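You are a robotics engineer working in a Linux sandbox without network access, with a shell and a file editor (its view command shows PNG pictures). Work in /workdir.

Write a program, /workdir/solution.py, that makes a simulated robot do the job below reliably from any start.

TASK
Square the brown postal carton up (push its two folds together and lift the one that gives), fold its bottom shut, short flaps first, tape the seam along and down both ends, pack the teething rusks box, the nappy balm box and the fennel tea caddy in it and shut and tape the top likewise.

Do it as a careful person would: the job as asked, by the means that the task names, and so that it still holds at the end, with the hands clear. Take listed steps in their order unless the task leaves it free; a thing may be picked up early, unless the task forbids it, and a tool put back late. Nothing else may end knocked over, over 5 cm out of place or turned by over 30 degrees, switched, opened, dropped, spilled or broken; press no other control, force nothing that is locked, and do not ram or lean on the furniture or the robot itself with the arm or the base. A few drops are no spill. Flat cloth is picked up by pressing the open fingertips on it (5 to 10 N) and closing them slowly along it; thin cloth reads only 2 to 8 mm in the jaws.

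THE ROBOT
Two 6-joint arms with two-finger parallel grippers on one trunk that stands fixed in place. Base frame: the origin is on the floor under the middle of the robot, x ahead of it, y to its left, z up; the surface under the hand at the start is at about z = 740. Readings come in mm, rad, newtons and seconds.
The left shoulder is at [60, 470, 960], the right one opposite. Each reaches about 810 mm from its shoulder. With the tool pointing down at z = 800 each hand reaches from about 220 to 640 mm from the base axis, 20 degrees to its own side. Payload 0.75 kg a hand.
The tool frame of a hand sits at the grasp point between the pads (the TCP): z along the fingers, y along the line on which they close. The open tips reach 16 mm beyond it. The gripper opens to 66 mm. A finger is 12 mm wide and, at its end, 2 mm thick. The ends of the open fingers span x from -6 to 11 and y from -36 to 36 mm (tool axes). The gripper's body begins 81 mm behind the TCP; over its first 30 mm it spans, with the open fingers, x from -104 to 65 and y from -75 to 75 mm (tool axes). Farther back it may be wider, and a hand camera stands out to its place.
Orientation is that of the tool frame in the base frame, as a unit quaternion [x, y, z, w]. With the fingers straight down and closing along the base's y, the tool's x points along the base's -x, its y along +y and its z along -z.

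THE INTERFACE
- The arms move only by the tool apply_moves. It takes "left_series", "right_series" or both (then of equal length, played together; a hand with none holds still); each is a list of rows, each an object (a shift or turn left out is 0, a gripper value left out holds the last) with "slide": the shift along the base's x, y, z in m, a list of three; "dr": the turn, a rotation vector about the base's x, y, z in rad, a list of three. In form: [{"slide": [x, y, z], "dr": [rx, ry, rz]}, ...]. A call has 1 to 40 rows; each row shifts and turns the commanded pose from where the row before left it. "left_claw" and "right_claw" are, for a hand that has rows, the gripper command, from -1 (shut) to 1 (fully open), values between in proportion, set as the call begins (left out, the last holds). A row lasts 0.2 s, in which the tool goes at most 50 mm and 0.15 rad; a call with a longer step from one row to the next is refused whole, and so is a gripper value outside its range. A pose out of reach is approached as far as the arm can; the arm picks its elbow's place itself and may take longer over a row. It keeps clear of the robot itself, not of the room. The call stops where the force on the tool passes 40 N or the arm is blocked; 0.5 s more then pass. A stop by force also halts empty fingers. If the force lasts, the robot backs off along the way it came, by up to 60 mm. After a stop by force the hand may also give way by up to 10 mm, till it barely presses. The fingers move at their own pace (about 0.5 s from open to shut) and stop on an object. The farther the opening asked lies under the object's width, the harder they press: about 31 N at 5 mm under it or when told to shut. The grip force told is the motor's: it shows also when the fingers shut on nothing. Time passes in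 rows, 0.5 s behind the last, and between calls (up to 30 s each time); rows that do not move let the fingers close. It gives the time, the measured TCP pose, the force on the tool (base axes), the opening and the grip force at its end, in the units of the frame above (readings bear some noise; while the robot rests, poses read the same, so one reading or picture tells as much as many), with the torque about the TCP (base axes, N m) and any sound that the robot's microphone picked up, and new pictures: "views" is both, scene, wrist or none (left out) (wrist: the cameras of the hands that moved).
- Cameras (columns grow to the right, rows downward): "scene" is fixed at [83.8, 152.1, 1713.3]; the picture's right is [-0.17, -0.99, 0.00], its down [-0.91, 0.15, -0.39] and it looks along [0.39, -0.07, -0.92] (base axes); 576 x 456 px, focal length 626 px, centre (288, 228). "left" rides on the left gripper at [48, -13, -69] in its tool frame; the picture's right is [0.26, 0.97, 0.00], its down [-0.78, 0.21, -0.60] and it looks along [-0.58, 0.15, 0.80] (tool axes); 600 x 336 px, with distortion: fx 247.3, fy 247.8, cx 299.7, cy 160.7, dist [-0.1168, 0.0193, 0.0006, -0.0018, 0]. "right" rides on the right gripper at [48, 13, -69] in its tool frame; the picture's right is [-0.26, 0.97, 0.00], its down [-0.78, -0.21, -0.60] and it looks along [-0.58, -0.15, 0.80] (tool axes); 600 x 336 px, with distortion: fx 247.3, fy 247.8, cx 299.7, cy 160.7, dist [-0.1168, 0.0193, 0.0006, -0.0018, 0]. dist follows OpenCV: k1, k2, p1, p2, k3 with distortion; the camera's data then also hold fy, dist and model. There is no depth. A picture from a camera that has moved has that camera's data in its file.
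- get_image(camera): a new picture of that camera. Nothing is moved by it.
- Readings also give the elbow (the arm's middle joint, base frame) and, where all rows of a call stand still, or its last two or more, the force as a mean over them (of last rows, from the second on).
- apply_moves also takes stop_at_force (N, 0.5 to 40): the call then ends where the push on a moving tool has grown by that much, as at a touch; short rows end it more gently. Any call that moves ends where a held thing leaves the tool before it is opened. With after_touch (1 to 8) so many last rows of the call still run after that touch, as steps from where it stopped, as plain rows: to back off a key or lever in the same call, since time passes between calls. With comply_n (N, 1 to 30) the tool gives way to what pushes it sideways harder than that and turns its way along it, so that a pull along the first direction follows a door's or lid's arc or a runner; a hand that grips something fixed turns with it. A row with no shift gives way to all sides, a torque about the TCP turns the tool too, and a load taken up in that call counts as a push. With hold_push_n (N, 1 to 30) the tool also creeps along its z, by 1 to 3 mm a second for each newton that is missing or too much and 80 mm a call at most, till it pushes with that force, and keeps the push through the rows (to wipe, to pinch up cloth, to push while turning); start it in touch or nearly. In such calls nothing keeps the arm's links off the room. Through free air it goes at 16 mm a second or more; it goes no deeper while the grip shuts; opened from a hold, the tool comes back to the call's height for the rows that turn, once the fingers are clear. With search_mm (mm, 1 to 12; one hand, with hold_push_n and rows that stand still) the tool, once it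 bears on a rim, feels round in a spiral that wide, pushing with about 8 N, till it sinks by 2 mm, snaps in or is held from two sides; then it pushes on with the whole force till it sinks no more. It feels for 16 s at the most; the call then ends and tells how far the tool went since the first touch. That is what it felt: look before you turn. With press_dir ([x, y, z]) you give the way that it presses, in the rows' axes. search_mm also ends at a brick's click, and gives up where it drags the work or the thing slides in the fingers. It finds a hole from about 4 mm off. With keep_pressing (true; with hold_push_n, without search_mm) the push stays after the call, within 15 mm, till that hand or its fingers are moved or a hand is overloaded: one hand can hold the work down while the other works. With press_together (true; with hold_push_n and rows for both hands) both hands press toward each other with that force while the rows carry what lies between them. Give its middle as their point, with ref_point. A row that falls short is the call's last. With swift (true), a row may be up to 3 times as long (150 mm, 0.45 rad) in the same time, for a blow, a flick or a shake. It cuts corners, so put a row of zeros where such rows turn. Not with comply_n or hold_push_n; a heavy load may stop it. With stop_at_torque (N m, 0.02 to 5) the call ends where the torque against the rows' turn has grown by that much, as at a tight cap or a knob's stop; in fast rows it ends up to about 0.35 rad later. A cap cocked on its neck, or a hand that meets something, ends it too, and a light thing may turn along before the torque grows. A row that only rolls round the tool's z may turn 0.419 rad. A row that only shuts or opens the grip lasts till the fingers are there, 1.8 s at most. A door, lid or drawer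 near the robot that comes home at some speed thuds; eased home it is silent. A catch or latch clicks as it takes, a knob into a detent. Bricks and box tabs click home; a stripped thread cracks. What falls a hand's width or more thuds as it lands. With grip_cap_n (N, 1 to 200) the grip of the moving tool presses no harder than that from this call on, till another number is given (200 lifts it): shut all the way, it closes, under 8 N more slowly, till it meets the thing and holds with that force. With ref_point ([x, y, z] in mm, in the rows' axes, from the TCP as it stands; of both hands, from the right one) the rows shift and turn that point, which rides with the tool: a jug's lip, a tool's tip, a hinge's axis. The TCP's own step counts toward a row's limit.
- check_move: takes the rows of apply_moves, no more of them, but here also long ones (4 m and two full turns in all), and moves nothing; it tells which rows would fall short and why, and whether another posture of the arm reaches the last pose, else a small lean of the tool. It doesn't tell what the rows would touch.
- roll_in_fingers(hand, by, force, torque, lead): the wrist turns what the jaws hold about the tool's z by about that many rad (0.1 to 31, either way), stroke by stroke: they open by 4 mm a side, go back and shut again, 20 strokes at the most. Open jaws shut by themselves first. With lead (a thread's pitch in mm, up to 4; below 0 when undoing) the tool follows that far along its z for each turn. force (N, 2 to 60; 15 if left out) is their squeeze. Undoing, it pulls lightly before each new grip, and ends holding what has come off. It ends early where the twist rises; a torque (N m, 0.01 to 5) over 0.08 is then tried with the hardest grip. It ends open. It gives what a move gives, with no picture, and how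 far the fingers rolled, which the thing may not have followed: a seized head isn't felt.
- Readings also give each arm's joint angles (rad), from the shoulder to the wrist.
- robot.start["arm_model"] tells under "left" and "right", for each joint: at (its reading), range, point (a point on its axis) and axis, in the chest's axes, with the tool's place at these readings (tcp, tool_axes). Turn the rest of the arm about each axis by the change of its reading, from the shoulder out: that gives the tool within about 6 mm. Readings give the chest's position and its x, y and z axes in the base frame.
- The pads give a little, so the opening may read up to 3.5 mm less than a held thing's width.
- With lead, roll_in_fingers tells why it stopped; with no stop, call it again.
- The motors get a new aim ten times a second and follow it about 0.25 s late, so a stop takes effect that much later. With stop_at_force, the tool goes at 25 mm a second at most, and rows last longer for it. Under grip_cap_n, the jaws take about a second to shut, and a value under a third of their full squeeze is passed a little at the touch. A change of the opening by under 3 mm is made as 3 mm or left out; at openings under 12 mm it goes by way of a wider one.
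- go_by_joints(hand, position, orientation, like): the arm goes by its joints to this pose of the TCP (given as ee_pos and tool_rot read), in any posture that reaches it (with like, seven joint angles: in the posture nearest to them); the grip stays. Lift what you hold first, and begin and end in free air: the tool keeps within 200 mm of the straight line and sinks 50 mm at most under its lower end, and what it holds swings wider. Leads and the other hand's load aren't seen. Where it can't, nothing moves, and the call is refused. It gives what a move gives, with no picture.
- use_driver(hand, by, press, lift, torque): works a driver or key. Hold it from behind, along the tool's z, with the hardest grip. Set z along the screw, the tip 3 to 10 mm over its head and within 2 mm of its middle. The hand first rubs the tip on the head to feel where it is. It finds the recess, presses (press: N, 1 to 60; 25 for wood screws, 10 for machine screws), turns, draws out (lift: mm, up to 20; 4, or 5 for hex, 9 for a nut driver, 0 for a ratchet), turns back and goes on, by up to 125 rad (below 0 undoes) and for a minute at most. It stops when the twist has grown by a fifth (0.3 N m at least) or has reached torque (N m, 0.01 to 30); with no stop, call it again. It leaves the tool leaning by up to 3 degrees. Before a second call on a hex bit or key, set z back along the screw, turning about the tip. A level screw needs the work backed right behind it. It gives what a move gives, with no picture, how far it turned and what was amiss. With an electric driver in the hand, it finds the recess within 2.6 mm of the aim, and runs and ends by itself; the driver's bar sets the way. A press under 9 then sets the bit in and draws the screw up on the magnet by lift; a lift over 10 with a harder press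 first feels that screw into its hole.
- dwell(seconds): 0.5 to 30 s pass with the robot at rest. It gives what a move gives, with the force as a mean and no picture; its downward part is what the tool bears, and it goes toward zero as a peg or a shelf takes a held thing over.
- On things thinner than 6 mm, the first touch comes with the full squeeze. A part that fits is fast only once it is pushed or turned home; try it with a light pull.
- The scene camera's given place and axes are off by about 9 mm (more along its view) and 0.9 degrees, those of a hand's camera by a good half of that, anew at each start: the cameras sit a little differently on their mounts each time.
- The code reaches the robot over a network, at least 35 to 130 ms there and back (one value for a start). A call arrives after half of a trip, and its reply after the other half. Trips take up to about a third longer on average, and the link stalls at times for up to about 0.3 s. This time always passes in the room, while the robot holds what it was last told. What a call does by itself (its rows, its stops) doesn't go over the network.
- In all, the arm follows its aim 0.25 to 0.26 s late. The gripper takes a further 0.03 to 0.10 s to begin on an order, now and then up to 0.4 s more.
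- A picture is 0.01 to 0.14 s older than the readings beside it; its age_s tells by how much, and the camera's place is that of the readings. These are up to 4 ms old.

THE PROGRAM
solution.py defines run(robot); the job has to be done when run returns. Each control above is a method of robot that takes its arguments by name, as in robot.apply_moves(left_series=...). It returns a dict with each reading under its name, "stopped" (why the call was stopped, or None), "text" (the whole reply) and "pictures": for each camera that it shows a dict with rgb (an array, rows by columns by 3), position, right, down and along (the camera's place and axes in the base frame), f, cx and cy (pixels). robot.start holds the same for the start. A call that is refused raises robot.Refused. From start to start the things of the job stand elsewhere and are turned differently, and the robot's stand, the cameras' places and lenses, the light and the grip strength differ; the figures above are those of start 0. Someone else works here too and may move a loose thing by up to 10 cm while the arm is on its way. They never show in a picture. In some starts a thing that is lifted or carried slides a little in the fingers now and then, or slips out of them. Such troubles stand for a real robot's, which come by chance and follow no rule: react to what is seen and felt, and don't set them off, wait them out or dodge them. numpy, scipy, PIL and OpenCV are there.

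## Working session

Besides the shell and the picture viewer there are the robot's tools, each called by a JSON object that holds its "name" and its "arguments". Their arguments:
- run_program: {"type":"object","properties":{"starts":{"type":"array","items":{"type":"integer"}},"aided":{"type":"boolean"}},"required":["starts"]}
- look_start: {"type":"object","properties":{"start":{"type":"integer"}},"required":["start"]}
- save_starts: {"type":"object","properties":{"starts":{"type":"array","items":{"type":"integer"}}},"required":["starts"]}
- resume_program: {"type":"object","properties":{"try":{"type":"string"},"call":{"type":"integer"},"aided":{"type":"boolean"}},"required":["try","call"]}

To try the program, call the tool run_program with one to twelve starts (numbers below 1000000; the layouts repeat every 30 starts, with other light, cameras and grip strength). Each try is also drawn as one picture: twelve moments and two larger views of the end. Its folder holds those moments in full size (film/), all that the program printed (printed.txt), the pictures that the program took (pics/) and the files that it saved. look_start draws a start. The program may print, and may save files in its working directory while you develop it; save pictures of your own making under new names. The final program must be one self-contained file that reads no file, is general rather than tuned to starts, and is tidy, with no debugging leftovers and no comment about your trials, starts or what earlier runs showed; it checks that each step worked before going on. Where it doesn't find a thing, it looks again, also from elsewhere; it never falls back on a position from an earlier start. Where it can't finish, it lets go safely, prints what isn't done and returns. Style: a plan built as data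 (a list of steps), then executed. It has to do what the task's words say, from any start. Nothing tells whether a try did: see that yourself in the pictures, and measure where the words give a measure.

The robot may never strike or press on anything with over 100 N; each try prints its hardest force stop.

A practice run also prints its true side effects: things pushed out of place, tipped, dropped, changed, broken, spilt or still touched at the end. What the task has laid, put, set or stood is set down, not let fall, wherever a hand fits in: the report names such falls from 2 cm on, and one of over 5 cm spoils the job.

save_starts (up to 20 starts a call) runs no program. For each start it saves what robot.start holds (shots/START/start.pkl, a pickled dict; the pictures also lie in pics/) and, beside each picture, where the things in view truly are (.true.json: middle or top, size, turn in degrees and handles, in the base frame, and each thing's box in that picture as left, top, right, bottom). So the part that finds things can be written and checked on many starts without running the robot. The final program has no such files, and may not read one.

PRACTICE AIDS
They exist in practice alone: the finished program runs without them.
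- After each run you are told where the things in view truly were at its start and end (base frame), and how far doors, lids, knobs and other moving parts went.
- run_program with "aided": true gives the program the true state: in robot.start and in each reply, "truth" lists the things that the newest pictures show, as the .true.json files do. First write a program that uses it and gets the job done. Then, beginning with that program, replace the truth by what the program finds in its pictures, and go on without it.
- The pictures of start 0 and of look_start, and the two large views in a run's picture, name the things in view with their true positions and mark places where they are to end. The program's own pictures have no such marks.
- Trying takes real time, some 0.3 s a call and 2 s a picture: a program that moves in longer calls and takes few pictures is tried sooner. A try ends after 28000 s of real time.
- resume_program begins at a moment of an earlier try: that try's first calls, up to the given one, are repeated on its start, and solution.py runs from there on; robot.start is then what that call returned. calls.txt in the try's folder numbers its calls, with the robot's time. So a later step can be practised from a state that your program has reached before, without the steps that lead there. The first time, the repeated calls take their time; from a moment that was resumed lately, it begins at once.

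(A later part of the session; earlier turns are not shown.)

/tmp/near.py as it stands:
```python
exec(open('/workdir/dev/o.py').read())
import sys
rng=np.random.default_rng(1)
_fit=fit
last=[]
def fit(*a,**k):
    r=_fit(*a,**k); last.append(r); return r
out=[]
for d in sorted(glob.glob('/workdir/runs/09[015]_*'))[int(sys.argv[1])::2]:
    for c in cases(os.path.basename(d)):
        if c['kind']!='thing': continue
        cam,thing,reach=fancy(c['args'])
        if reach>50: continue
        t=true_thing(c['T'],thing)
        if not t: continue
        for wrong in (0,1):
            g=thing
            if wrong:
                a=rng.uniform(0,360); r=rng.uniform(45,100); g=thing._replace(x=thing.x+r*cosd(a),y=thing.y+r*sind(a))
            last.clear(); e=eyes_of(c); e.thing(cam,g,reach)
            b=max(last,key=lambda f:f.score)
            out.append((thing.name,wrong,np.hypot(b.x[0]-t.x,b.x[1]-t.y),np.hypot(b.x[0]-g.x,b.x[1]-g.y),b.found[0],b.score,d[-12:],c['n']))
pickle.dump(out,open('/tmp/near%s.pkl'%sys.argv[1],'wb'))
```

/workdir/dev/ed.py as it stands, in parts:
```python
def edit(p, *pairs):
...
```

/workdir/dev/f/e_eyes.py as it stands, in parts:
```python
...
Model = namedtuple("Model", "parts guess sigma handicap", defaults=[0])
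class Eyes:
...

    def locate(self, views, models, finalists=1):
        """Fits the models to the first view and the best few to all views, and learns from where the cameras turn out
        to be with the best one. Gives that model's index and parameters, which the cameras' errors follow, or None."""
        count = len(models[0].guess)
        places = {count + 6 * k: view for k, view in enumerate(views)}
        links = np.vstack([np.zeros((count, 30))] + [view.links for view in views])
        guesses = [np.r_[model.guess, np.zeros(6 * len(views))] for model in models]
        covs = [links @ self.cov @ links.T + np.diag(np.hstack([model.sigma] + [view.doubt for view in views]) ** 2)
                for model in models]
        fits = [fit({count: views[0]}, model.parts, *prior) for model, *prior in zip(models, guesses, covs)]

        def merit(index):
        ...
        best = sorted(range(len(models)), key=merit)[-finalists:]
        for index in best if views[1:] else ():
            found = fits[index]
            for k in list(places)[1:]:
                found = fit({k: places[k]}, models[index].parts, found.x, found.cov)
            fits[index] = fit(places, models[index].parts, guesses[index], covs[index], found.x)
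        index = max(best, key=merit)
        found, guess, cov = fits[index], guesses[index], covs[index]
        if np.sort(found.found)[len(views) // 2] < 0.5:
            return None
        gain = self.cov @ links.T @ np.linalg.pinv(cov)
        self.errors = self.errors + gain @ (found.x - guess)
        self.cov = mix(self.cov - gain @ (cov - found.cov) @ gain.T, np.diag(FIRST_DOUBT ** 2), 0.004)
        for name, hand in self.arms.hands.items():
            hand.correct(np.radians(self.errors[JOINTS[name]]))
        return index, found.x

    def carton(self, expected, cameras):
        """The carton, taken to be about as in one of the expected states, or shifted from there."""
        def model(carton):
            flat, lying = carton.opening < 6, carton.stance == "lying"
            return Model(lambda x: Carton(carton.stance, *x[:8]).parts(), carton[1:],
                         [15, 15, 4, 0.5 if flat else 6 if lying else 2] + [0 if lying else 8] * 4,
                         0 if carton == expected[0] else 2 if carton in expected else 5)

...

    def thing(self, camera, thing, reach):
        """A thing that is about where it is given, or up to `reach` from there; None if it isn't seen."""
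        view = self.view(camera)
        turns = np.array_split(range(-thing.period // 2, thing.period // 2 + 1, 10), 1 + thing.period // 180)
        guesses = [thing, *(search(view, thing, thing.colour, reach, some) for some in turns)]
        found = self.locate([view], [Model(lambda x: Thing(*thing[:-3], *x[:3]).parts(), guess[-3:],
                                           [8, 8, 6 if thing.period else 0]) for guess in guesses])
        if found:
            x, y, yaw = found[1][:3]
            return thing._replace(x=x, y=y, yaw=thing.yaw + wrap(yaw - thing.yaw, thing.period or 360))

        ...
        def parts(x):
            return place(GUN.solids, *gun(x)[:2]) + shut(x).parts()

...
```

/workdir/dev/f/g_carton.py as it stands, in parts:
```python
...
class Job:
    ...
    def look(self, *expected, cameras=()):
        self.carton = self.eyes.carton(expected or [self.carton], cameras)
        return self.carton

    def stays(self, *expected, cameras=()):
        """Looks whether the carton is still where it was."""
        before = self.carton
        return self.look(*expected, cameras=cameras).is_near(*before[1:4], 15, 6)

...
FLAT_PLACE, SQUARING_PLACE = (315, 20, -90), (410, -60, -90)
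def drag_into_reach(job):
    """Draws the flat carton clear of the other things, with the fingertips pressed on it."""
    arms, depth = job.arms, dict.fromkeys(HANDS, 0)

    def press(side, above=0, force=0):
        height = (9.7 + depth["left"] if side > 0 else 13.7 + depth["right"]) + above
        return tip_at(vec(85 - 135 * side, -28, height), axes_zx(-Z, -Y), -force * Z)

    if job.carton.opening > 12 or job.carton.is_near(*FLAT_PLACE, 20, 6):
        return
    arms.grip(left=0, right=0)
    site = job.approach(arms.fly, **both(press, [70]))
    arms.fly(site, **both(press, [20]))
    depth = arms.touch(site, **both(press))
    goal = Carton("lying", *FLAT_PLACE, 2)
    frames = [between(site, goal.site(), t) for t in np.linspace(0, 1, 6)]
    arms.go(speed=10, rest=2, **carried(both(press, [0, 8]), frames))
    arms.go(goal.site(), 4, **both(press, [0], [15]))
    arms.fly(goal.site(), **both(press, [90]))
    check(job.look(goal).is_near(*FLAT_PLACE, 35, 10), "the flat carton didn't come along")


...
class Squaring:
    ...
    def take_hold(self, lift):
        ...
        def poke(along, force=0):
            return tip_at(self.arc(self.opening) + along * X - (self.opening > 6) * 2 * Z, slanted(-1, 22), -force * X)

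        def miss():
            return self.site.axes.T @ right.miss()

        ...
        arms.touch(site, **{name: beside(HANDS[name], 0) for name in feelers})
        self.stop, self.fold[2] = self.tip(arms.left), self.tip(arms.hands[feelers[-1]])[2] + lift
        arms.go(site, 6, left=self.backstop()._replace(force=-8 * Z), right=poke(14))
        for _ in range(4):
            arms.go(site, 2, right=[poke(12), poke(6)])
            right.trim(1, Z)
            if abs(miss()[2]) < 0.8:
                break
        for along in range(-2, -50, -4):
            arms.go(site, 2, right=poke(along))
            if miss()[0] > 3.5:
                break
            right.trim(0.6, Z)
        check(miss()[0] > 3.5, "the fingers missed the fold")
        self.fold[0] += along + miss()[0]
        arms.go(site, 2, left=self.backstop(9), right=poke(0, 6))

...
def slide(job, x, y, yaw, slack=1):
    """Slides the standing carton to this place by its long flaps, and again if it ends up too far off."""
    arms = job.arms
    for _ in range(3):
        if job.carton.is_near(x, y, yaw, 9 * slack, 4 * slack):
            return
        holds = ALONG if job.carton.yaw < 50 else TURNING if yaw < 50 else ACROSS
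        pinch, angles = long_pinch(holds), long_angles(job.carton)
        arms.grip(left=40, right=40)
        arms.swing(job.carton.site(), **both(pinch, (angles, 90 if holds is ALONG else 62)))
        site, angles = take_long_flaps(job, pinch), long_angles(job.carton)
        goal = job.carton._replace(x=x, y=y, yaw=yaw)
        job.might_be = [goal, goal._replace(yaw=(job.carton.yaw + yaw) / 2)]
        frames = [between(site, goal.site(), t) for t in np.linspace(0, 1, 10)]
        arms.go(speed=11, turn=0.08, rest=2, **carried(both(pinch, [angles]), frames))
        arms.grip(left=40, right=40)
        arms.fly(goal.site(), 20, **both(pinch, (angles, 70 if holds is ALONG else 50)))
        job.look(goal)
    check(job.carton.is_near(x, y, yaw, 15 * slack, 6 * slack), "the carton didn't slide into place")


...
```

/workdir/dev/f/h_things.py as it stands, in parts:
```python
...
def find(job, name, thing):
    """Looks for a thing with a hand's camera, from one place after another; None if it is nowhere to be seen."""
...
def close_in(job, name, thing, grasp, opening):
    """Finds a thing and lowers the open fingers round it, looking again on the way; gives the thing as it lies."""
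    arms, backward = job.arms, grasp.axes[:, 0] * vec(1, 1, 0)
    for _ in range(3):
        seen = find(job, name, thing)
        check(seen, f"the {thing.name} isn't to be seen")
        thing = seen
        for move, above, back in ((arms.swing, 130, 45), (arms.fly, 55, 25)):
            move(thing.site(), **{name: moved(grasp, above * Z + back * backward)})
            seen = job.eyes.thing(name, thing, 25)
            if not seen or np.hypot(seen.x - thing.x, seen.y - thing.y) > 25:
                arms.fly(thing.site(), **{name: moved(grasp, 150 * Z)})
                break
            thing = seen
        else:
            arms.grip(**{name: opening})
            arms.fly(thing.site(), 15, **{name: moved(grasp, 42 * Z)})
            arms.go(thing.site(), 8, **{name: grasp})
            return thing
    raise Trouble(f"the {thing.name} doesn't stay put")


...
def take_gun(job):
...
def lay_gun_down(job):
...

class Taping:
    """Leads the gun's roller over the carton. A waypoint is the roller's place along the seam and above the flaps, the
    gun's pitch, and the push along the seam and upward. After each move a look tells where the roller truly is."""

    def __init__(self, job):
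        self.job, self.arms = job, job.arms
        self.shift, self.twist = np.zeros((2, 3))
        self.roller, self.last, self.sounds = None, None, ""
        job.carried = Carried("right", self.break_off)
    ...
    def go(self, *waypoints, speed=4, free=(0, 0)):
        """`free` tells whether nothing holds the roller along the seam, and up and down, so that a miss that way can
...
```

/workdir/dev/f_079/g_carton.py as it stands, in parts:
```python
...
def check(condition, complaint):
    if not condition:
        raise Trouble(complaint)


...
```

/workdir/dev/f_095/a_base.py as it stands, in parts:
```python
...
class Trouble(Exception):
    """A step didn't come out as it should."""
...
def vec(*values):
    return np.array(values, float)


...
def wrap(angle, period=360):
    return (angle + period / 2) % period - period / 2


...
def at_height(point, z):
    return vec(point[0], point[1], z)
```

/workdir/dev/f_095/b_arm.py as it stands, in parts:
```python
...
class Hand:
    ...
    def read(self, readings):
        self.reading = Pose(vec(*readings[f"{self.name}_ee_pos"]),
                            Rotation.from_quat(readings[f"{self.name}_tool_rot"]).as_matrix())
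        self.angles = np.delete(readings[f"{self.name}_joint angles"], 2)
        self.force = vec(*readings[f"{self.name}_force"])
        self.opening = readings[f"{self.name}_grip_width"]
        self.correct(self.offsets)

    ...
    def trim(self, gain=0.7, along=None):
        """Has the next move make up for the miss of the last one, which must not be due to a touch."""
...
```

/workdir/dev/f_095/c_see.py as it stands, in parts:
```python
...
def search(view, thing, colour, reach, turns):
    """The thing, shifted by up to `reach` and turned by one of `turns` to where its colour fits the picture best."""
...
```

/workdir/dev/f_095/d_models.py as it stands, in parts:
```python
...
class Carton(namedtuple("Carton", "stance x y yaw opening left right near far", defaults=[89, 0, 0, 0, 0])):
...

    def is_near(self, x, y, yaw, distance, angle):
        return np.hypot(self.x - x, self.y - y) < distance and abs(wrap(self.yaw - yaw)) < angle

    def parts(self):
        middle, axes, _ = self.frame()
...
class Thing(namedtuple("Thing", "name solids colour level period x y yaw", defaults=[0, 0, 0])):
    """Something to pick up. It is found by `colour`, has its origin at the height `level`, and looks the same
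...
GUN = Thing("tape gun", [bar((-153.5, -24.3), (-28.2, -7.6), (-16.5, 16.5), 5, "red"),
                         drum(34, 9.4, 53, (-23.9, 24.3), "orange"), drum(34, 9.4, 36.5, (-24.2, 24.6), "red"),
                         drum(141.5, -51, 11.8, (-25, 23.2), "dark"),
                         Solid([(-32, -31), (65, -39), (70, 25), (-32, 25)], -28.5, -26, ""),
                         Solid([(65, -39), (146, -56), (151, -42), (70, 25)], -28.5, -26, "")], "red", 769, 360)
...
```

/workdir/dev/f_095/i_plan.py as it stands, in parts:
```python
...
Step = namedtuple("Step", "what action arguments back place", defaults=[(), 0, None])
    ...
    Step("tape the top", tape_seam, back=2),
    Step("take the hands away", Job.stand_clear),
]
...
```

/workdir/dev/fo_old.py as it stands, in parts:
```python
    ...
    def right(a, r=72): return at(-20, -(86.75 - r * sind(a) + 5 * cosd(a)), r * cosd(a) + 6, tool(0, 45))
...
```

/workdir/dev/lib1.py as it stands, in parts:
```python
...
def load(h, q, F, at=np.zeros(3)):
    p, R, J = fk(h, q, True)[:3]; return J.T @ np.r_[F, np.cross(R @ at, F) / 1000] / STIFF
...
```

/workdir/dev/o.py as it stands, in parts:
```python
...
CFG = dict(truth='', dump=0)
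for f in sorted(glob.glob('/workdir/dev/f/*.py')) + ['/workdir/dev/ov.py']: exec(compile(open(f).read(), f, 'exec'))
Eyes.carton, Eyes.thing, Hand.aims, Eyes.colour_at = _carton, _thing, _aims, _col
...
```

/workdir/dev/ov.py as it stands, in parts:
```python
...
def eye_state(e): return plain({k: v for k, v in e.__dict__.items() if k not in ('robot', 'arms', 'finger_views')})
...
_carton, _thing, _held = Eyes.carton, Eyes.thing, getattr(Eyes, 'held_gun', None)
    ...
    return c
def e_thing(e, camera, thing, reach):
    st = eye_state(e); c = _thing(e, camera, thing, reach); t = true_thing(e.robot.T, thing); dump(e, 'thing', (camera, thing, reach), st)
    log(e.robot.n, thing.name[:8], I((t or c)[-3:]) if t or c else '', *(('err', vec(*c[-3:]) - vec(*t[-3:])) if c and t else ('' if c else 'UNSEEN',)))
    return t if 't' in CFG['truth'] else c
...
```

```bash
cd /workdir && python3 - <<'EOF'
exec(open('dev/ed.py').read())
edit('g_carton.py',
'''        for along in range(-2, -50, -4):
            arms.go(site, 2, right=poke(along))
            if miss()[0] > 3.5:
                break
            right.trim(0.6, Z)
        check(miss()[0] > 3.5, "the fingers missed the fold")
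''','''        held_back = 3.5 + max(0, miss()[0])
        for along in range(-2, -50, -4):
            arms.go(site, 2, right=poke(along))
            if miss()[0] > held_back:
                break
            right.trim(0.6, Z)
        check(miss()[0] > held_back, "the fingers missed the fold")
''')
edit('e_eyes.py',
'''            flat, lying = carton.opening < 6, carton.stance == "lying"
''','''            flat, lying, shut = carton.opening < 6, carton.stance == "lying", min(carton.left, carton.right) > 80
''',
'''[0 if lying else 8] * 4''','''[0 if lying else 1.5 if shut else 8] * 4''',
'''        if np.sort(found.found)[len(views) // 2] < 0.5:
''','''        if np.sort(found.found)[len(views) // 2] < (0.5 if found.score < -0.5 or views[1:] else 0.38):
''',
'''        guesses = [thing, *(search(view, thing, thing.colour, reach, some) for some in turns)]
''','''        guesses = [thing, *(search(view, thing, thing.colour, far, some) for some in turns for far in (25, reach))]
''')
edit('h_things.py','job.eyes.thing(name, thing, 25)','job.eyes.thing(name, thing, 110)')
EOF
sed -i 's/if reach>50: continue/if reach>50: continue\n        reach=110/' /tmp/near.py
(python3 /tmp/near.py 0 & python3 /tmp/near.py 1; wait) 2>&1 | tail -5
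cat > /tmp/near_rep.py <<'EOF'
import pickle, numpy as np
o=pickle.load(open('/tmp/near0.pkl','rb'))+pickle.load(open('/tmp/near1.pkl','rb'))
R=lambda L:[(round(float(r[4]),2),round(float(r[5]),1)) for r in L]
for n in sorted({r[0] for r in o}):
    good=[r for r in o if r[0]==n and r[2]<8 and not r[1]]
    bad=[r for r in o if r[0]==n and r[2]>=12 and r[3]<25]
    print(n,len(good),len(bad), 'missed unmoved', [r for r in o if r[0]==n and r[2]>=8 and not r[1]])
    print(' good lowest', R(sorted(good,key=lambda r:r[4])[:6]), 'min score', round(min(r[5] for r in good),1))
    print(' bad highest', R(sorted(bad,key=lambda r:-r[4])[:8]))
EOF
python3 /tmp/near_rep.py
```

```text
fennel tea caddy 52 8 missed unmoved [('fennel tea caddy', 0, np.float64(8.894418801549543), np.float64(4.9703598729240195), np.float64(0.8), np.float64(2.879609350498482), '/091_start72', 363), ('fennel tea caddy', 0, np.float64(12.009480890983347), np.float64(3.073940557604599), np.float64(0.8), np.float64(3.2898533765175504), '/091_start74', 356), ('fennel tea caddy', 0, np.float64(11.008388777834101), np.float64(1.1712132487287426), np.float64(0.7741935483870968), np.float64(4.581380751494885), '/091_start74', 358), ('fennel tea caddy', 0, np.float64(8.582250328466127), np.float64(4.454114658553699), np.float64(0.8), np.float64(3.191088019969394), '/091_start76', 371), ('fennel tea caddy', 0, np.float64(11.53227384997307), np.float64(5.72047110925784), np.float64(0.7368421052631579), np.float64(2.5117593821233584), '095_start102', 376), ('fennel tea caddy', 0, np.float64(9.859406076441852), np.float64(1.6945272843280061), np.float64(0.7727272727272727), np.float64(4.1337821850333825), '095_start102', 378), ('fennel tea caddy', 0, np.float64(8.348462744681662), np.float64(1.5346844573131864), np.float64(0.75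), np.float64(2.7210574634975124), '/090_start63', 504), ('fennel tea caddy', 0, np.float64(8.262158511255324), np.float64(0.13992300712517047), np.float64(0.8), np.float64(4.2284073717547646), '/090_start63', 506)]
 good lowest [(0.43, 2.9), (0.55, 4.2), (0.59, 4.7), (0.6, 3.6), (0.61, 3.3), (0.62, 5.2)] min score 2.1
 bad highest [(0.8, 3.3), (0.0, -2.9), (0.0, -1.7), (0.0, -3.5), (0.0, -4.5), (0.0, -3.1), (0.0, -3.0), (0.0, -2.8)]
nappy balm box 65 2 missed unmoved [('nappy balm box', 0, np.float64(12.374795455274894), np.float64(1.157962874290282), np.float64(1.0), np.float64(11.814224454544185), '/091_start74', 334), ('nappy balm box', 0, np.float64(11.413416541875717), np.float64(1.001895366227892), np.float64(1.0), np.float64(16.183529779988525), '/091_start74', 336), ('nappy balm box', 0, np.float64(8.55292885083912), np.float64(30.192518008312504), np.float64(0.9615384615384616), np.float64(14.737413715339915), '/091_start76', 343), ('nappy balm box', 0, np.float64(8.44840679667954), np.float64(1.2479041054051012), np.float64(1.0), np.float64(14.357421426528418), '/091_start76', 351), ('nappy balm box', 0, np.float64(10.903411727728791), np.float64(3.9179484590539233), np.float64(1.0), np.float64(10.39194058212387), '095_start102', 352), ('nappy balm box', 0, np.float64(9.340224126167202), np.float64(2.3090433451210846), np.float64(1.0), np.float64(14.817541805004131), '095_start102', 354), ('nappy balm box', 0, np.float64(8.11896152975215), np.float64(2.508381508001945), np.float64(1.0), np.float64(6.134885673988547), '/095_start95', 374)]
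 good lowest [(0.85, 15.3), (0.88, 5.7), (0.95, 5.2), (0.96, 16.2), (0.97, 14.7), (0.97, 16.0)] min score 5.2
 bad highest [(1.0, 11.8), (0.3, -7.5)]
tape gun 105 3 missed unmoved [('tape gun', 0, np.float64(9.161468421480269), np.float64(1.490023213358319), np.float64(0.7016129032258065), np.float64(7.0591730953387), '/091_start72', 152), ('tape gun', 0, np.float64(8.486147225885764), np.float64(0.7515073851597626), np.float64(0.6181818181818182), np.float64(4.5864492912815), '/091_start72', 154), ('tape gun', 0, np.float64(9.449982785043527), np.float64(1.1012919737655669), np.float64(0.7096774193548387), np.float64(7.2892770454403575), '/091_start72', 446), ('tape gun', 0, np.float64(8.438191558845284), np.float64(1.0563089762831843), np.float64(0.6111111111111112), np.float64(4.053792665077712), '/091_start72', 448), ('tape gun', 0, np.float64(9.096408599061261), np.float64(1.2969130981243462), np.float64(0.7967479674796748), np.float64(9.715210201540149), '095_start102', 149), ('tape gun', 0, np.float64(9.03027075869414), np.float64(0.21064129865284364), np.float64(0.6646341463414634), np.float64(7.258815634653995), '095_start102', 151), ('tape gun', 0, np.float64(9.894386996473951), np.float64(1.3633956239698448), np.float64(0.7661290322580645), np.float64(9.466861775511553), '095_start102', 461), ('tape gun', 0, np.float64(9.817498936601307), np.float64(0.2536514619744775), np.float64(0.6848484848484848), np.float64(7.518339739767232), '095_start102', 463), ('tape gun', 0, np.float64(9.336124939655107), np.float64(1.9978164553513373), np.float64(0.8070175438596491), np.float64(8.664110521961366), '/091_start75', 152), ('tape gun', 0, np.float64(9.86654566977084), np.float64(0.577081062399527), np.float64(0.6447368421052632), np.float64(5.136019195179699), '/091_start75',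 154), ('tape gun', 0, np.float64(8.625679077722525), np.float64(1.0351257551711877), np.float64(0.8434782608695652), np.float64(9.624316107814487), '/091_start75', 442), ('tape gun', 0, np.float64(8.59855998647981), np.float64(0.7914483907596527), np.float64(0.6578947368421053), np.float64(6.452196039621562), '/091_start75', 444), ('tape gun', 0, np.float64(8.320088409968184), np.float64(1.9074163098145998), np.float64(0.7786885245901639), np.float64(8.37449067616626), '/091_start79', 150), ('tape gun', 0, np.float64(9.205792534930715), np.float64(0.8555786946277116), np.float64(0.8110236220472441), np.float64(9.239777095976034), '/091_start79', 440), ('tape gun', 0, np.float64(8.161652511303544), np.float64(1.0505614455096906), np.float64(0.6445783132530121), np.float64(6.2818844706688495), '/091_start79', 442)]
 good lowest [(0.46, -0.1), (0.59, 4.4), (0.6, 4.5), (0.6, 0.0), (0.61, 4.9), (0.62, 4.8)] min score -0.1
 bad highest [(0.32, -9.9), (0.29, -7.7), (0.19, -8.8)]
teething rusks box 51 1 missed unmoved [('teething rusks box', 0, np.float64(13.394188177979743), np.float64(7.633775314502478), np.float64(1.0), np.float64(10.246823343962024), '/091_start74', 312), ('teething rusks box', 0, np.float64(11.19205370548222), np.float64(2.7132492880687202), np.float64(1.0), np.float64(13.252010181199822), '/091_start74', 314), ('teething rusks box', 0, np.float64(8.579730589570095), np.float64(8.141677180085939), np.float64(1.0), np.float64(10.565187822797192), '/091_start76', 319), ('teething rusks box', 0, np.float64(8.316909344682362), np.float64(0.27222515491865495), np.float64(0.9411764705882353), np.float64(13.713225951710875), '/091_start76', 321), ('teething rusks box', 0, np.float64(11.02895605868443), np.float64(8.911926487309675), np.float64(1.0), np.float64(7.574786126813352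), '095_start102', 328), ('teething rusks box', 0, np.float64(10.203927540752728), np.float64(1.158386590634407), np.float64(1.0), np.float64(13.484855913658897), '095_start102', 330), ('teething rusks box', 0, np.float64(8.05993104533228), np.float64(3.9449939405741787), np.float64(1.0), np.float64(9.73225377844531), '/090_start63', 460), ('teething rusks box', 0, np.float64(8.357043076100865), np.float64(3.4126075069916886), np.float64(0.9814814814814815), np.float64(7.623027299137641), '095_start101', 338), ('teething rusks box', 0, np.float64(8.139002345061817), np.float64(0.9501983017552245), np.float64(0.9555555555555556), np.float64(11.339301791987566), '095_start101', 340)]
 good lowest [(0.87, 10.1), (0.9, 10.2), (0.92, 11.6), (0.92, 11.7), (0.93, 13.5), (0.93, 10.6)] min score 6.6
 bad highest [(1.0, 10.2)]
```

```bash
cd /workdir && python3 - <<'EOF'
exec(open('dev/ed.py').read())
edit('e_eyes.py',
'''< (0.5 if found.score < -0.5 or views[1:] else 0.38):''','''< least:''',
'''    def locate(self, views, models, finalists=1):
        """Fits the models to the first view and the best few to all views, and learns from where the cameras turn out
        to be with the best one. Gives that model's index and parameters, which the cameras' errors follow, or None."""
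''','''    def locate(self, views, models, finalists=1, least=0.5):
        """Fits the models to the first view and the best few to all views, and learns from where the cameras turn out
        to be with the best one. Gives that model's index and parameters, which the cameras' errors follow, or None if
        less than the share `least` of its outline is found."""
''',
'''    def thing(self, camera, thing, reach):''','''    def thing(self, camera, thing, reach, least=0.5):''',
'''        found = self.locate([view], [Model(lambda x: Thing(*thing[:-3], *x[:3]).parts(), guess[-3:],
                                           [8, 8, 6 if thing.period else 0]) for guess in guesses])
''','''        models = [Model(lambda x: Thing(*thing[:-3], *x[:3]).parts(), guess[-3:], [8, 8, 6 if thing.period else 0])
                  for guess in guesses]
        found = self.locate([view], models, least=least)
''')
edit('h_things.py','job.eyes.thing(name, thing, 110)','job.eyes.thing(name, thing, 110, least=0.38)',
'''class Taping:''','''def tidy_gun(job):
    """A gun that slid in the fingers lies beside its place and is laid down anew."""
    for _ in range(3):
        gun = find(job, "right", GUN)
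        check(gun, "the tape gun isn't to be seen")
        if is_near(gun, *job.gun_place[-3:], 30, 15):
            return
        take_gun(job)
        lay_gun_down(job)
    raise Trouble("the tape gun isn't back in its place")


class Taping:''')
edit('i_plan.py','''    Step("take the hands away"''','''    Step("see that the tape gun is in its place", tidy_gun),
    Step("take the hands away"''')
edit('d_models.py','''    def is_near(self, x, y, yaw, distance, angle):
        return np.hypot(self.x - x, self.y - y) < distance and abs(wrap(self.yaw - yaw)) < angle

''','')
edit('a_base.py','''    return vec(point[0], point[1], z)
''','''    return vec(point[0], point[1], z)


def is_near(thing, x, y, yaw, distance, angle):
    return np.hypot(thing.x - x, thing.y - y) < distance and abs(wrap(thing.yaw - yaw)) < angle
''')
edit('g_carton.py',
'self.look(*expected, cameras=cameras).is_near(*before[1:4], 15, 6)','is_near(self.look(*expected, cameras=cameras), *before[1:4], 15, 6)',
'job.carton.is_near(*FLAT_PLACE, 20, 6)','is_near(job.carton, *FLAT_PLACE, 20, 6)',
'job.look(goal).is_near(*FLAT_PLACE, 35, 10)','is_near(job.look(goal), *FLAT_PLACE, 35, 10)',
'job.carton.is_near(x, y, yaw, 9 * slack, 4 * slack)','is_near(job.carton, x, y, yaw, 9 * slack, 4 * slack)',
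'job.carton.is_near(x, y, yaw, 15 * slack, 6 * slack)','is_near(job.carton, x, y, yaw, 15 * slack, 6 * slack)')
edit('/workdir/dev/ov.py','''def e_thing(e, camera, thing, reach):
    st = eye_state(e); c = _thing(e, camera, thing, reach);''','''def e_thing(e, camera, thing, reach, **kw):
    st = eye_state(e); c = _thing(e, camera, thing, reach, **kw);''')
EOF
grep -n "is_near" dev/f/*.py; dev/B; cat dev/LS; cat dev/moved.py
```

```text
dev/f/a_base.py:95:def is_near(thing, x, y, yaw, distance, angle):
dev/f/g_carton.py:25:        return is_near(self.look(*expected, cameras=cameras), *before[1:4], 15, 6)
dev/f/g_carton.py:96:    if job.carton.opening > 12 or is_near(job.carton, *FLAT_PLACE, 20, 6):
dev/f/g_carton.py:107:    check(is_near(job.look(goal), *FLAT_PLACE, 35, 10), "the flat carton didn't come along")
dev/f/g_carton.py:359:        if is_near(job.carton, x, y, yaw, 9 * slack, 4 * slack):
dev/f/g_carton.py:373:    check(is_near(job.carton, x, y, yaw, 15 * slack, 6 * slack), "the carton didn't slide into place")
dev/f/h_things.py:157:        if is_near(gun, *job.gun_place[-3:], 30, 15):
#!/bin/bash
# events of the runs with this number
for d in /workdir/runs/$1*; do echo "## $(basename $d)"; awk '/=====/{s=$2" "$3; if($2=="END")print "END"; next} /STOP|TROUBLE|FAIL|HEARD [^s]|UNSEEN|!!/{print s": "$0}' $d/log.txt | grep -v "stand_up: !! joints" | cut -c1-170; done
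# things whose true place jumped between two looks
import sys, glob, pickle, numpy as np, os
for d in sorted(sum((glob.glob('/workdir/runs/%s*' % a) for a in sys.argv[1:]), [])):
    if not os.path.exists(d + '/cases.pkl'): continue
    last = {}; out = []
    with open(d + '/cases.pkl', 'rb') as f:
        while True:
            try: c = pickle.load(f)
            except EOFError: break
            for k, t in c['T'].items():
                if k.startswith('c ') or (k == 'c' and c['step'] not in ('survey',)): continue
                p = np.array(t['centre'])
                if p[2] > 790 or (k != 'red tape gun' and k != 'c' and p[1] < 150 and k in last and last[k][1] > 150 and False): continue
                if k in last and np.linalg.norm(p - last[k]) > 15 and not (k[:3] in ('tee', 'nap', 'fen') and min(p[1], last[k][1]) < 130): out.append('%d %s %s %s>%s' % (c['n'], c['step'], k[:8], last[k].astype(int), p.astype(int)))
                last[k] = p
    if out: print(os.path.basename(d), '; '.join(out))
```

{"name": "run_program", "arguments": {"starts": [103,104,105,106,107,108,109,116,117,118,119,120], "aided": true}}

```text
start 103: the program ran to its end; ended at 1099 s after 578 calls; force stops 0; side effects: none; picture: runs/096_start103/film.png
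truly, at the start (base frame, mm): brown postal carton middle [353.0, 1.0, 742.0], turned -85.0 degrees; teething rusks box middle [510.0, 250.0, 779.0], turned -99.0 degrees; brown postal carton inside top [309.0, -3.0, 828.0], turned -85.0 degrees; nappy balm box middle [337.0, 277.0, 761.0], turned -95.0 degrees; fennel tea caddy middle [424.0, 264.0, 780.0], turned -99.0 degrees; brown postal carton left wall middle [350.0, 36.0, 749.0], turned to 2.0 degrees (shut 90.0, open 0.0); brown postal carton back wall middle [368.0, -169.0, 752.0], turned to 178.0 degrees (shut 90.0, open 0.0); brown postal carton front bottom flap middle [260.0, -8.0, 742.0], turned to 0.0 degrees (shut 90.0, open 0.0); brown postal carton left bottom flap middle [261.0, 28.0, 749.0], turned to 0.0 degrees (shut 90.0, open 0.0); brown postal carton front top flap middle [447.0, 9.0, 742.0], turned to 0.0 degrees (shut 90.0, open 0.0); brown postal carton left top flap middle [440.0, 44.0, 749.0], turned to 0.0 degrees (shut 90.0, open 0.0); brown postal carton back bottom flap middle [275.0, -177.0, 752.0], turned to 0.0 degrees (shut 90.0, open 0.0); brown postal carton back top flap middle [462.0, -160.0, 752.0], turned to 0.0 degrees (shut 90.0, open 0.0); cream goods tray middle [426.0, 263.0, 747.0], turned -99.0 degrees; red tape gun middle [358.0, -369.0, 769.0], turned 15.0 degrees
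truly, at the end (base frame, mm): brown postal carton middle [364.0, 15.0, 792.0], turned 13.0 degrees; red tape gun middle [366.0, -366.0, 769.0], turned 14.0 degrees; cream goods tray middle [426.0, 263.0, 747.0], turned -99.0 degrees; brown postal carton back wall middle [409.0, -153.0, 792.0], turned to 92.3 degrees (shut 90.0, open 0.0); brown postal carton back top flap middle [399.0, -110.0, 843.0], turned to 89.9 degrees (shut 90.0, open 0.0); brown postal carton left top flap middle [309.0, -85.0, 839.0], turned to 90.0 degrees (shut 90.0, open 0.0); brown postal carton left wall middle [268.0, -96.0, 792.0], turned to 87.7 degrees (shut 90.0, open 0.0); brown postal carton front top flap middle [374.0, -27.0, 843.0], turned to 90.3 degrees (shut 90.0, open 0.0); brown postal carton right top flap middle [464.0, -53.0, 835.0], turned to 95.8 degrees (shut 90.0, open 0.0); brown postal carton right wall middle [505.0, -42.0, 792.0], turned to 87.7 degrees (shut 90.0, open 0.0)
truly, parts that move: brown postal carton left wall turns from 90 (shut) to 0 (open) degrees: 2 at the start, 2 to 130.1 on the way, 87.7 at the end; brown postal carton back wall turns from 90 (shut) to 0 (open) degrees: 178 at the start, 49.9 to 178 on the way, 92.3 at the end; brown postal carton front bottom flap turns from 90 (shut) to 0 (open) degrees: 0 at the start, -30.6 to 90.5 on the way, 90.1 at the end; brown postal carton left bottom flap turns from 90 (shut) to 0 (open) degrees: 0 at the start, -0.6 to 158.3 on the way, 89.8 at the end; brown postal carton front top flap turns from 90 (shut) to 0 (open) degrees: 0 at the start, -51.9 to 90.3 on the way, 90.3 at the end; brown postal carton left top flap turns from 90 (shut) to 0 (open) degrees: 0 at the start, 0 to 93.4 on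 the way, 90 at the end; brown postal carton back bottom flap turns from 90 (shut) to 0 (open) degrees: 0 at the start, -33.2 to 90.4 on the way, 90.1 at the end; brown postal carton back top flap turns from 90 (shut) to 0 (open) degrees: 0 at the start, -51.1 to 90.4 on the way, 89.9 at the end
The carton is packed and taped.

start 104: the program ran to its end; ended at 1065 s after 573 calls; force stops 0; side effects: none; picture: runs/096_start104/film.png
truly, at the start (base frame, mm): brown postal carton middle [383.0, 43.0, 742.0], turned -88.0 degrees; teething rusks box middle [513.0, 339.0, 779.0], turned -89.0 degrees; brown postal carton inside top [338.0, 42.0, 828.0], turned -88.0 degrees; nappy balm box middle [338.0, 336.0, 761.0], turned -85.0 degrees; fennel tea caddy middle [426.0, 337.0, 780.0], turned -89.0 degrees; brown postal carton front bottom flap middle [289.0, 40.0, 742.0], turned to 0.0 degrees (shut 90.0, open 0.0); brown postal carton left bottom flap middle [292.0, 76.0, 749.0], turned to 0.0 degrees (shut 90.0, open 0.0); cream goods tray middle [428.0, 337.0, 747.0], turned -89.0 degrees; brown postal carton left wall middle [381.0, 79.0, 749.0], turned to 2.0 degrees (shut 90.0, open 0.0); brown postal carton back bottom flap middle [294.0, -129.0, 752.0], turned to 0.0 degrees (shut 90.0, open 0.0); brown postal carton back wall middle [388.0, -126.0, 752.0], turned to 178.0 degrees (shut 90.0, open 0.0); brown postal carton left top flap middle [471.0, 81.0, 749.0], turned to 0.0 degrees (shut 90.0, open 0.0); brown postal carton front top flap middle [476.0, 46.0, 742.0], turned to 0.0 degrees (shut 90.0, open 0.0); brown postal carton back top flap middle [482.0, -123.0, 752.0], turned to 0.0 degrees (shut 90.0, open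 0.0)
truly, at the end (base frame, mm): brown postal carton middle [358.0, 23.0, 792.0], turned 13.0 degrees; red tape gun middle [454.0, -370.0, 769.0], turned 12.0 degrees; cream goods tray middle [428.0, 337.0, 747.0], turned -89.0 degrees; brown postal carton back wall middle [403.0, -145.0, 792.0], turned to 92.3 degrees (shut 90.0, open 0.0); brown postal carton back top flap middle [393.0, -103.0, 843.0], turned to 90.0 degrees (shut 90.0, open 0.0); brown postal carton left top flap middle [303.0, -77.0, 839.0], turned to 90.0 degrees (shut 90.0, open 0.0); brown postal carton left wall middle [262.0, -89.0, 792.0], turned to 87.7 degrees (shut 90.0, open 0.0); brown postal carton front top flap middle [367.0, -19.0, 843.0], turned to 90.3 degrees (shut 90.0, open 0.0); brown postal carton right top flap middle [458.0, -45.0, 834.0], turned to 96.7 degrees (shut 90.0, open 0.0); brown postal carton right wall middle [499.0, -34.0, 792.0], turned to 87.7 degrees (shut 90.0, open 0.0)
truly, parts that move: brown postal carton front bottom flap turns from 90 (shut) to 0 (open) degrees: 0 at the start, -31.8 to 90.4 on the way, 90 at the end; brown postal carton left bottom flap turns from 90 (shut) to 0 (open) degrees: 0 at the start, -1.4 to 156.9 on the way, 89.8 at the end; brown postal carton left wall turns from 90 (shut) to 0 (open) degrees: 2 at the start, 2 to 131.5 on the way, 87.7 at the end; brown postal carton back bottom flap turns from 90 (shut) to 0 (open) degrees: 0 at the start, -32.3 to 90.4 on the way, 90.1 at the end; brown postal carton back wall turns from 90 (shut) to 0 (open) degrees: 178 at the start, 48.5 to 178 on the way, 92.3 at the end; brown postal carton left top flap turns from 90 (shut) to 0 (open) degrees: 0 at the start, -1.1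 to 92.8 on the way, 90 at the end; brown postal carton front top flap turns from 90 (shut) to 0 (open) degrees: 0 at the start, -52.3 to 90.3 on the way, 90.3 at the end; brown postal carton back top flap turns from 90 (shut) to 0 (open) degrees: 0 at the start, -51.3 to 90.4 on the way, 90 at the end
The carton is packed and taped.

start 105: the program ran to its end; ended at 1067 s after 569 calls; force stops 0; side effects: none; picture: runs/096_start105/film.png
truly, at the start (base frame, mm): brown postal carton middle [384.0, 46.0, 742.0], turned -107.0 degrees; teething rusks box middle [507.0, 283.0, 779.0], turned -93.0 degrees; brown postal carton inside top [341.0, 59.0, 828.0], turned -107.0 degrees; nappy balm box middle [332.0, 292.0, 761.0], turned -89.0 degrees; fennel tea caddy middle [420.0, 287.0, 780.0], turned -93.0 degrees; brown postal carton back bottom flap middle [244.0, -89.0, 752.0], turned to 0.0 degrees (shut 90.0, open 0.0); brown postal carton back wall middle [334.0, -116.0, 752.0], turned to 178.0 degrees (shut 90.0, open 0.0); brown postal carton front bottom flap middle [294.0, 73.0, 742.0], turned to 0.0 degrees (shut 90.0, open 0.0); brown postal carton left bottom flap middle [308.0, 106.0, 749.0], turned to 0.0 degrees (shut 90.0, open 0.0); cream goods tray middle [422.0, 287.0, 747.0], turned -93.0 degrees; brown postal carton left wall middle [394.0, 79.0, 749.0], turned to 2.0 degrees (shut 90.0, open 0.0); brown postal carton back top flap middle [423.0, -144.0, 752.0], turned to 0.0 degrees (shut 90.0, open 0.0); brown postal carton front top flap middle [473.0, 18.0, 742.0], turned to 0.0 degrees (shut 90.0, open 0.0); brown postal carton left top flap middle [480.0, 53.0, 749.0], turned to 0.0 degrees (shut 90.0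, open 0.0)
truly, at the end (base frame, mm): brown postal carton middle [372.0, 17.0, 792.0], turned 12.0 degrees; red tape gun middle [411.0, -383.0, 769.0], turned 2.0 degrees; cream goods tray middle [422.0, 287.0, 747.0], turned -93.0 degrees; brown postal carton back wall middle [415.0, -151.0, 792.0], turned to 92.0 degrees (shut 90.0, open 0.0); brown postal carton back top flap middle [406.0, -109.0, 843.0], turned to 90.0 degrees (shut 90.0, open 0.0); brown postal carton left top flap middle [316.0, -83.0, 839.0], turned to 90.0 degrees (shut 90.0, open 0.0); brown postal carton left wall middle [274.0, -94.0, 792.0], turned to 88.0 degrees (shut 90.0, open 0.0); brown postal carton front top flap middle [381.0, -25.0, 843.0], turned to 90.3 degrees (shut 90.0, open 0.0); brown postal carton right top flap middle [471.0, -52.0, 836.0], turned to 94.6 degrees (shut 90.0, open 0.0); brown postal carton right wall middle [512.0, -41.0, 792.0], turned to 88.0 degrees (shut 90.0, open 0.0)
truly, parts that move: brown postal carton back bottom flap turns from 90 (shut) to 0 (open) degrees: 0 at the start, -32.9 to 90.5 on the way, 90.1 at the end; brown postal carton back wall turns from 90 (shut) to 0 (open) degrees: 178 at the start, 48.4 to 178 on the way, 92 at the end; brown postal carton front bottom flap turns from 90 (shut) to 0 (open) degrees: 0 at the start, -31.5 to 90.5 on the way, 90 at the end; brown postal carton left bottom flap turns from 90 (shut) to 0 (open) degrees: 0 at the start, -0.3 to 157.1 on the way, 89.8 at the end; brown postal carton left wall turns from 90 (shut) to 0 (open) degrees: 2 at the start, 2 to 131.6 on the way, 88 at the end; brown postal carton back top flap turns from 90 (shut) to 0 (open) degrees: 0 at the start, -51.8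 to 90.4 on the way, 90 at the end; brown postal carton front top flap turns from 90 (shut) to 0 (open) degrees: 0 at the start, -51 to 90.3 on the way, 90.3 at the end; brown postal carton left top flap turns from 90 (shut) to 0 (open) degrees: 0 at the start, -0.6 to 94 on the way, 90 at the end
The carton is packed and taped.

start 106: the program ran to its end; ended at 1076 s after 570 calls; force stops 0; side effects: none; picture: runs/096_start106/film.png
truly, at the start (base frame, mm): brown postal carton middle [427.0, 43.0, 742.0], turned -76.0 degrees; teething rusks box middle [517.0, 290.0, 779.0], turned -96.0 degrees; brown postal carton inside top [384.0, 33.0, 828.0], turned -76.0 degrees; nappy balm box middle [343.0, 308.0, 761.0], turned -92.0 degrees; fennel tea caddy middle [430.0, 299.0, 780.0], turned -96.0 degrees; brown postal carton front bottom flap middle [336.0, 21.0, 742.0], turned to 0.0 degrees (shut 90.0, open 0.0); brown postal carton left bottom flap middle [331.0, 56.0, 749.0], turned to 0.0 degrees (shut 90.0, open 0.0); brown postal carton back bottom flap middle [377.0, -144.0, 752.0], turned to 0.0 degrees (shut 90.0, open 0.0); brown postal carton left wall middle [418.0, 78.0, 749.0], turned to 2.0 degrees (shut 90.0, open 0.0); brown postal carton back wall middle [468.0, -121.0, 752.0], turned to 178.0 degrees (shut 90.0, open 0.0); brown postal carton left top flap middle [506.0, 99.0, 749.0], turned to 0.0 degrees (shut 90.0, open 0.0); brown postal carton front top flap middle [518.0, 66.0, 742.0], turned to 0.0 degrees (shut 90.0, open 0.0); brown postal carton back top flap middle [559.0, -99.0, 752.0], turned to 0.0 degrees (shut 90.0, open 0.0); cream goods tray middle [432.0, 299.0, 747.0], turned -96.0 degrees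; red tape gun middle [524.0, -358.0, 769.0], turned 15.0 degrees
truly, at the end (base frame, mm): brown postal carton middle [363.0, 22.0, 792.0], turned 14.0 degrees; cream goods tray middle [432.0, 299.0, 747.0], turned -96.0 degrees; brown postal carton back wall middle [411.0, -145.0, 792.0], turned to 92.3 degrees (shut 90.0, open 0.0); brown postal carton back top flap middle [401.0, -103.0, 843.0], turned to 90.0 degrees (shut 90.0, open 0.0); brown postal carton left top flap middle [310.0, -79.0, 839.0], turned to 90.0 degrees (shut 90.0, open 0.0); red tape gun middle [532.0, -357.0, 769.0], turned 15.0 degrees; brown postal carton left wall middle [269.0, -91.0, 792.0], turned to 87.7 degrees (shut 90.0, open 0.0); brown postal carton front top flap middle [373.0, -20.0, 843.0], turned to 90.3 degrees (shut 90.0, open 0.0); brown postal carton right top flap middle [464.0, -43.0, 834.0], turned to 96.3 degrees (shut 90.0, open 0.0); brown postal carton right wall middle [505.0, -32.0, 792.0], turned to 87.7 degrees (shut 90.0, open 0.0)
truly, parts that move: brown postal carton front bottom flap turns from 90 (shut) to 0 (open) degrees: 0 at the start, -31.7 to 90.4 on the way, 90.1 at the end; brown postal carton left bottom flap turns from 90 (shut) to 0 (open) degrees: 0 at the start, -0.3 to 156.8 on the way, 89.8 at the end; brown postal carton back bottom flap turns from 90 (shut) to 0 (open) degrees: 0 at the start, -32.7 to 90.4 on the way, 90.1 at the end; brown postal carton left wall turns from 90 (shut) to 0 (open) degrees: 2 at the start, 2 to 131.5 on the way, 87.7 at the end; brown postal carton back wall turns from 90 (shut) to 0 (open) degrees: 178 at the start, 48.5 to 178 on the way, 92.3 at the end; brown postal carton left top flap turns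 from 90 (shut) to 0 (open) degrees: 0 at the start, -0.6 to 93.3 on the way, 90 at the end; brown postal carton front top flap turns from 90 (shut) to 0 (open) degrees: 0 at the start, -52.4 to 90.3 on the way, 90.3 at the end; brown postal carton back top flap turns from 90 (shut) to 0 (open) degrees: 0 at the start, -50.4 to 90.4 on the way, 90 at the end
The carton is packed and taped.

start 107: the program ran to its end; ended at 1153 s after 611 calls; force stops 0; side effects: none; picture: runs/096_start107/film.png
truly, at the start (base frame, mm): brown postal carton middle [399.0, 21.0, 742.0], turned -79.0 degrees; teething rusks box middle [460.0, 330.0, 779.0], turned -74.0 degrees; brown postal carton inside top [355.0, 12.0, 828.0], turned -79.0 degrees; nappy balm box middle [292.0, 281.0, 761.0], turned -70.0 degrees; fennel tea caddy middle [376.0, 306.0, 780.0], turned -74.0 degrees; brown postal carton front bottom flap middle [307.0, 3.0, 742.0], turned to 0.0 degrees (shut 90.0, open 0.0); brown postal carton left bottom flap middle [304.0, 38.0, 749.0], turned to 0.0 degrees (shut 90.0, open 0.0); brown postal carton left wall middle [392.0, 55.0, 749.0], turned to 2.0 degrees (shut 90.0, open 0.0); brown postal carton back bottom flap middle [339.0, -164.0, 752.0], turned to 0.0 degrees (shut 90.0, open 0.0); brown postal carton back wall middle [431.0, -146.0, 752.0], turned to 178.0 degrees (shut 90.0, open 0.0); brown postal carton front top flap middle [491.0, 39.0, 742.0], turned to 0.0 degrees (shut 90.0, open 0.0); brown postal carton left top flap middle [480.0, 73.0, 749.0], turned to 0.0 degrees (shut 90.0, open 0.0); brown postal carton back top flap middle [523.0, -128.0, 752.0], turned to 0.0 degrees (shut 90.0, open 0.0);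 cream goods tray middle [378.0, 306.0, 747.0], turned -74.0 degrees; red tape gun middle [505.0, -390.0, 769.0], turned 6.0 degrees
truly, at the end (base frame, mm): brown postal carton middle [364.0, 17.0, 792.0], turned 13.0 degrees; cream goods tray middle [378.0, 306.0, 747.0], turned -74.0 degrees; brown postal carton back wall middle [410.0, -151.0, 792.0], turned to 92.3 degrees (shut 90.0, open 0.0); brown postal carton back top flap middle [400.0, -109.0, 843.0], turned to 89.9 degrees (shut 90.0, open 0.0); red tape gun middle [513.0, -387.0, 769.0], turned 6.0 degrees; brown postal carton left top flap middle [310.0, -83.0, 839.0], turned to 90.0 degrees (shut 90.0, open 0.0); brown postal carton left wall middle [269.0, -95.0, 792.0], turned to 87.7 degrees (shut 90.0, open 0.0); brown postal carton front top flap middle [374.0, -25.0, 843.0], turned to 90.3 degrees (shut 90.0, open 0.0); brown postal carton right top flap middle [464.0, -51.0, 836.0], turned to 94.6 degrees (shut 90.0, open 0.0); brown postal carton right wall middle [506.0, -39.0, 792.0], turned to 87.7 degrees (shut 90.0, open 0.0)
truly, parts that move: brown postal carton front bottom flap turns from 90 (shut) to 0 (open) degrees: 0 at the start, -33 to 90.4 on the way, 90.1 at the end; brown postal carton left bottom flap turns from 90 (shut) to 0 (open) degrees: 0 at the start, -0.4 to 156.2 on the way, 89.8 at the end; brown postal carton left wall turns from 90 (shut) to 0 (open) degrees: 2 at the start, 2 to 131.3 on the way, 87.7 at the end; brown postal carton back bottom flap turns from 90 (shut) to 0 (open) degrees: 0 at the start, -32.9 to 90.4 on the way, 90.1 at the end; brown postal carton back wall turns from 90 (shut) to 0 (open) degrees: 178 at the start, 48.7 to 178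 on the way, 92.3 at the end; brown postal carton front top flap turns from 90 (shut) to 0 (open) degrees: 0 at the start, -49.8 to 90.3 on the way, 90.3 at the end; brown postal carton left top flap turns from 90 (shut) to 0 (open) degrees: 0 at the start, 0 to 95.6 on the way, 90 at the end; brown postal carton back top flap turns from 90 (shut) to 0 (open) degrees: 0 at the start, -51.3 to 90.4 on the way, 89.9 at the end
Trying to pack the nappy balm box: stopped in row 4 (left hand): the held thing left the tool; the commanded pose is now the measured one.
The carton is packed and taped.

start 108: the program ran to its end; ended at 1072 s after 576 calls; force stops 0; side effects: none; picture: runs/096_start108/film.png
truly, at the start (base frame, mm): brown postal carton middle [456.0, 5.0, 742.0], turned -94.0 degrees; teething rusks box middle [562.0, 277.0, 779.0], turned -87.0 degrees; brown postal carton inside top [412.0, 9.0, 828.0], turned -94.0 degrees; nappy balm box middle [388.0, 269.0, 761.0], turned -83.0 degrees; fennel tea caddy middle [476.0, 273.0, 780.0], turned -87.0 degrees; brown postal carton back bottom flap middle [350.0, -157.0, 752.0], turned to 0.0 degrees (shut 90.0, open 0.0); brown postal carton front bottom flap middle [363.0, 13.0, 742.0], turned to 0.0 degrees (shut 90.0, open 0.0); brown postal carton left bottom flap middle [370.0, 48.0, 749.0], turned to 0.0 degrees (shut 90.0, open 0.0); brown postal carton back wall middle [443.0, -164.0, 752.0], turned to 178.0 degrees (shut 90.0, open 0.0); cream goods tray middle [478.0, 273.0, 747.0], turned -87.0 degrees; brown postal carton left wall middle [459.0, 40.0, 749.0], turned to 2.0 degrees (shut 90.0, open 0.0); brown postal carton back top flap middle [537.0, -171.0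, 752.0], turned to 0.0 degrees (shut 90.0, open 0.0); brown postal carton front top flap middle [550.0, -2.0, 742.0], turned to 0.0 degrees (shut 90.0, open 0.0); brown postal carton left top flap middle [549.0, 33.0, 749.0], turned to 0.0 degrees (shut 90.0, open 0.0)
truly, at the end (base frame, mm): brown postal carton middle [367.0, 17.0, 792.0], turned 12.0 degrees; red tape gun middle [409.0, -397.0, 769.0], turned 36.0 degrees; cream goods tray middle [478.0, 273.0, 747.0], turned -87.0 degrees; brown postal carton back wall middle [409.0, -152.0, 792.0], turned to 92.1 degrees (shut 90.0, open 0.0); brown postal carton back top flap middle [400.0, -110.0, 843.0], turned to 89.9 degrees (shut 90.0, open 0.0); brown postal carton left top flap middle [311.0, -83.0, 839.0], turned to 90.0 degrees (shut 90.0, open 0.0); brown postal carton left wall middle [269.0, -93.0, 792.0], turned to 87.9 degrees (shut 90.0, open 0.0); brown postal carton front top flap middle [376.0, -26.0, 843.0], turned to 90.3 degrees (shut 90.0, open 0.0); brown postal carton right top flap middle [465.0, -53.0, 834.0], turned to 96.4 degrees (shut 90.0, open 0.0); brown postal carton right wall middle [507.0, -43.0, 792.0], turned to 87.9 degrees (shut 90.0, open 0.0)
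truly, parts that move: brown postal carton back bottom flap turns from 90 (shut) to 0 (open) degrees: 0 at the start, -33.2 to 90.5 on the way, 90 at the end; brown postal carton front bottom flap turns from 90 (shut) to 0 (open) degrees: 0 at the start, -33 to 90.4 on the way, 90.1 at the end; brown postal carton left bottom flap turns from 90 (shut) to 0 (open) degrees: 0 at the start, 0 to 158.1 on the way, 89.8 at the end; brown postal carton back wall turns from 90 (shut) to 0 (open) degrees: 178 at the start, 48.7 to 178 on the way, 92.1 at the end; brown postal carton left wall turns from 90 (shut) to 0 (open) degrees: 2 at the start, 2 to 131.3 on the way, 87.9 at the end; brown postal carton back top flap turns from 90 (shut) to 0 (open) degrees: 0 at the start, -51.4 to 90.4 on the way, 89.9 at the end; brown postal carton front top flap turns from 90 (shut) to 0 (open) degrees: 0 at the start, -49.3 to 90.3 on the way, 90.3 at the end; brown postal carton left top flap turns from 90 (shut) to 0 (open) degrees: 0 at the start, 0 to 94.1 on the way, 90 at the end
The carton is packed and taped.

start 109: the program ran to its end; ended at 1095 s after 590 calls; force stops 0; side effects: none; picture: runs/096_start109/film.png
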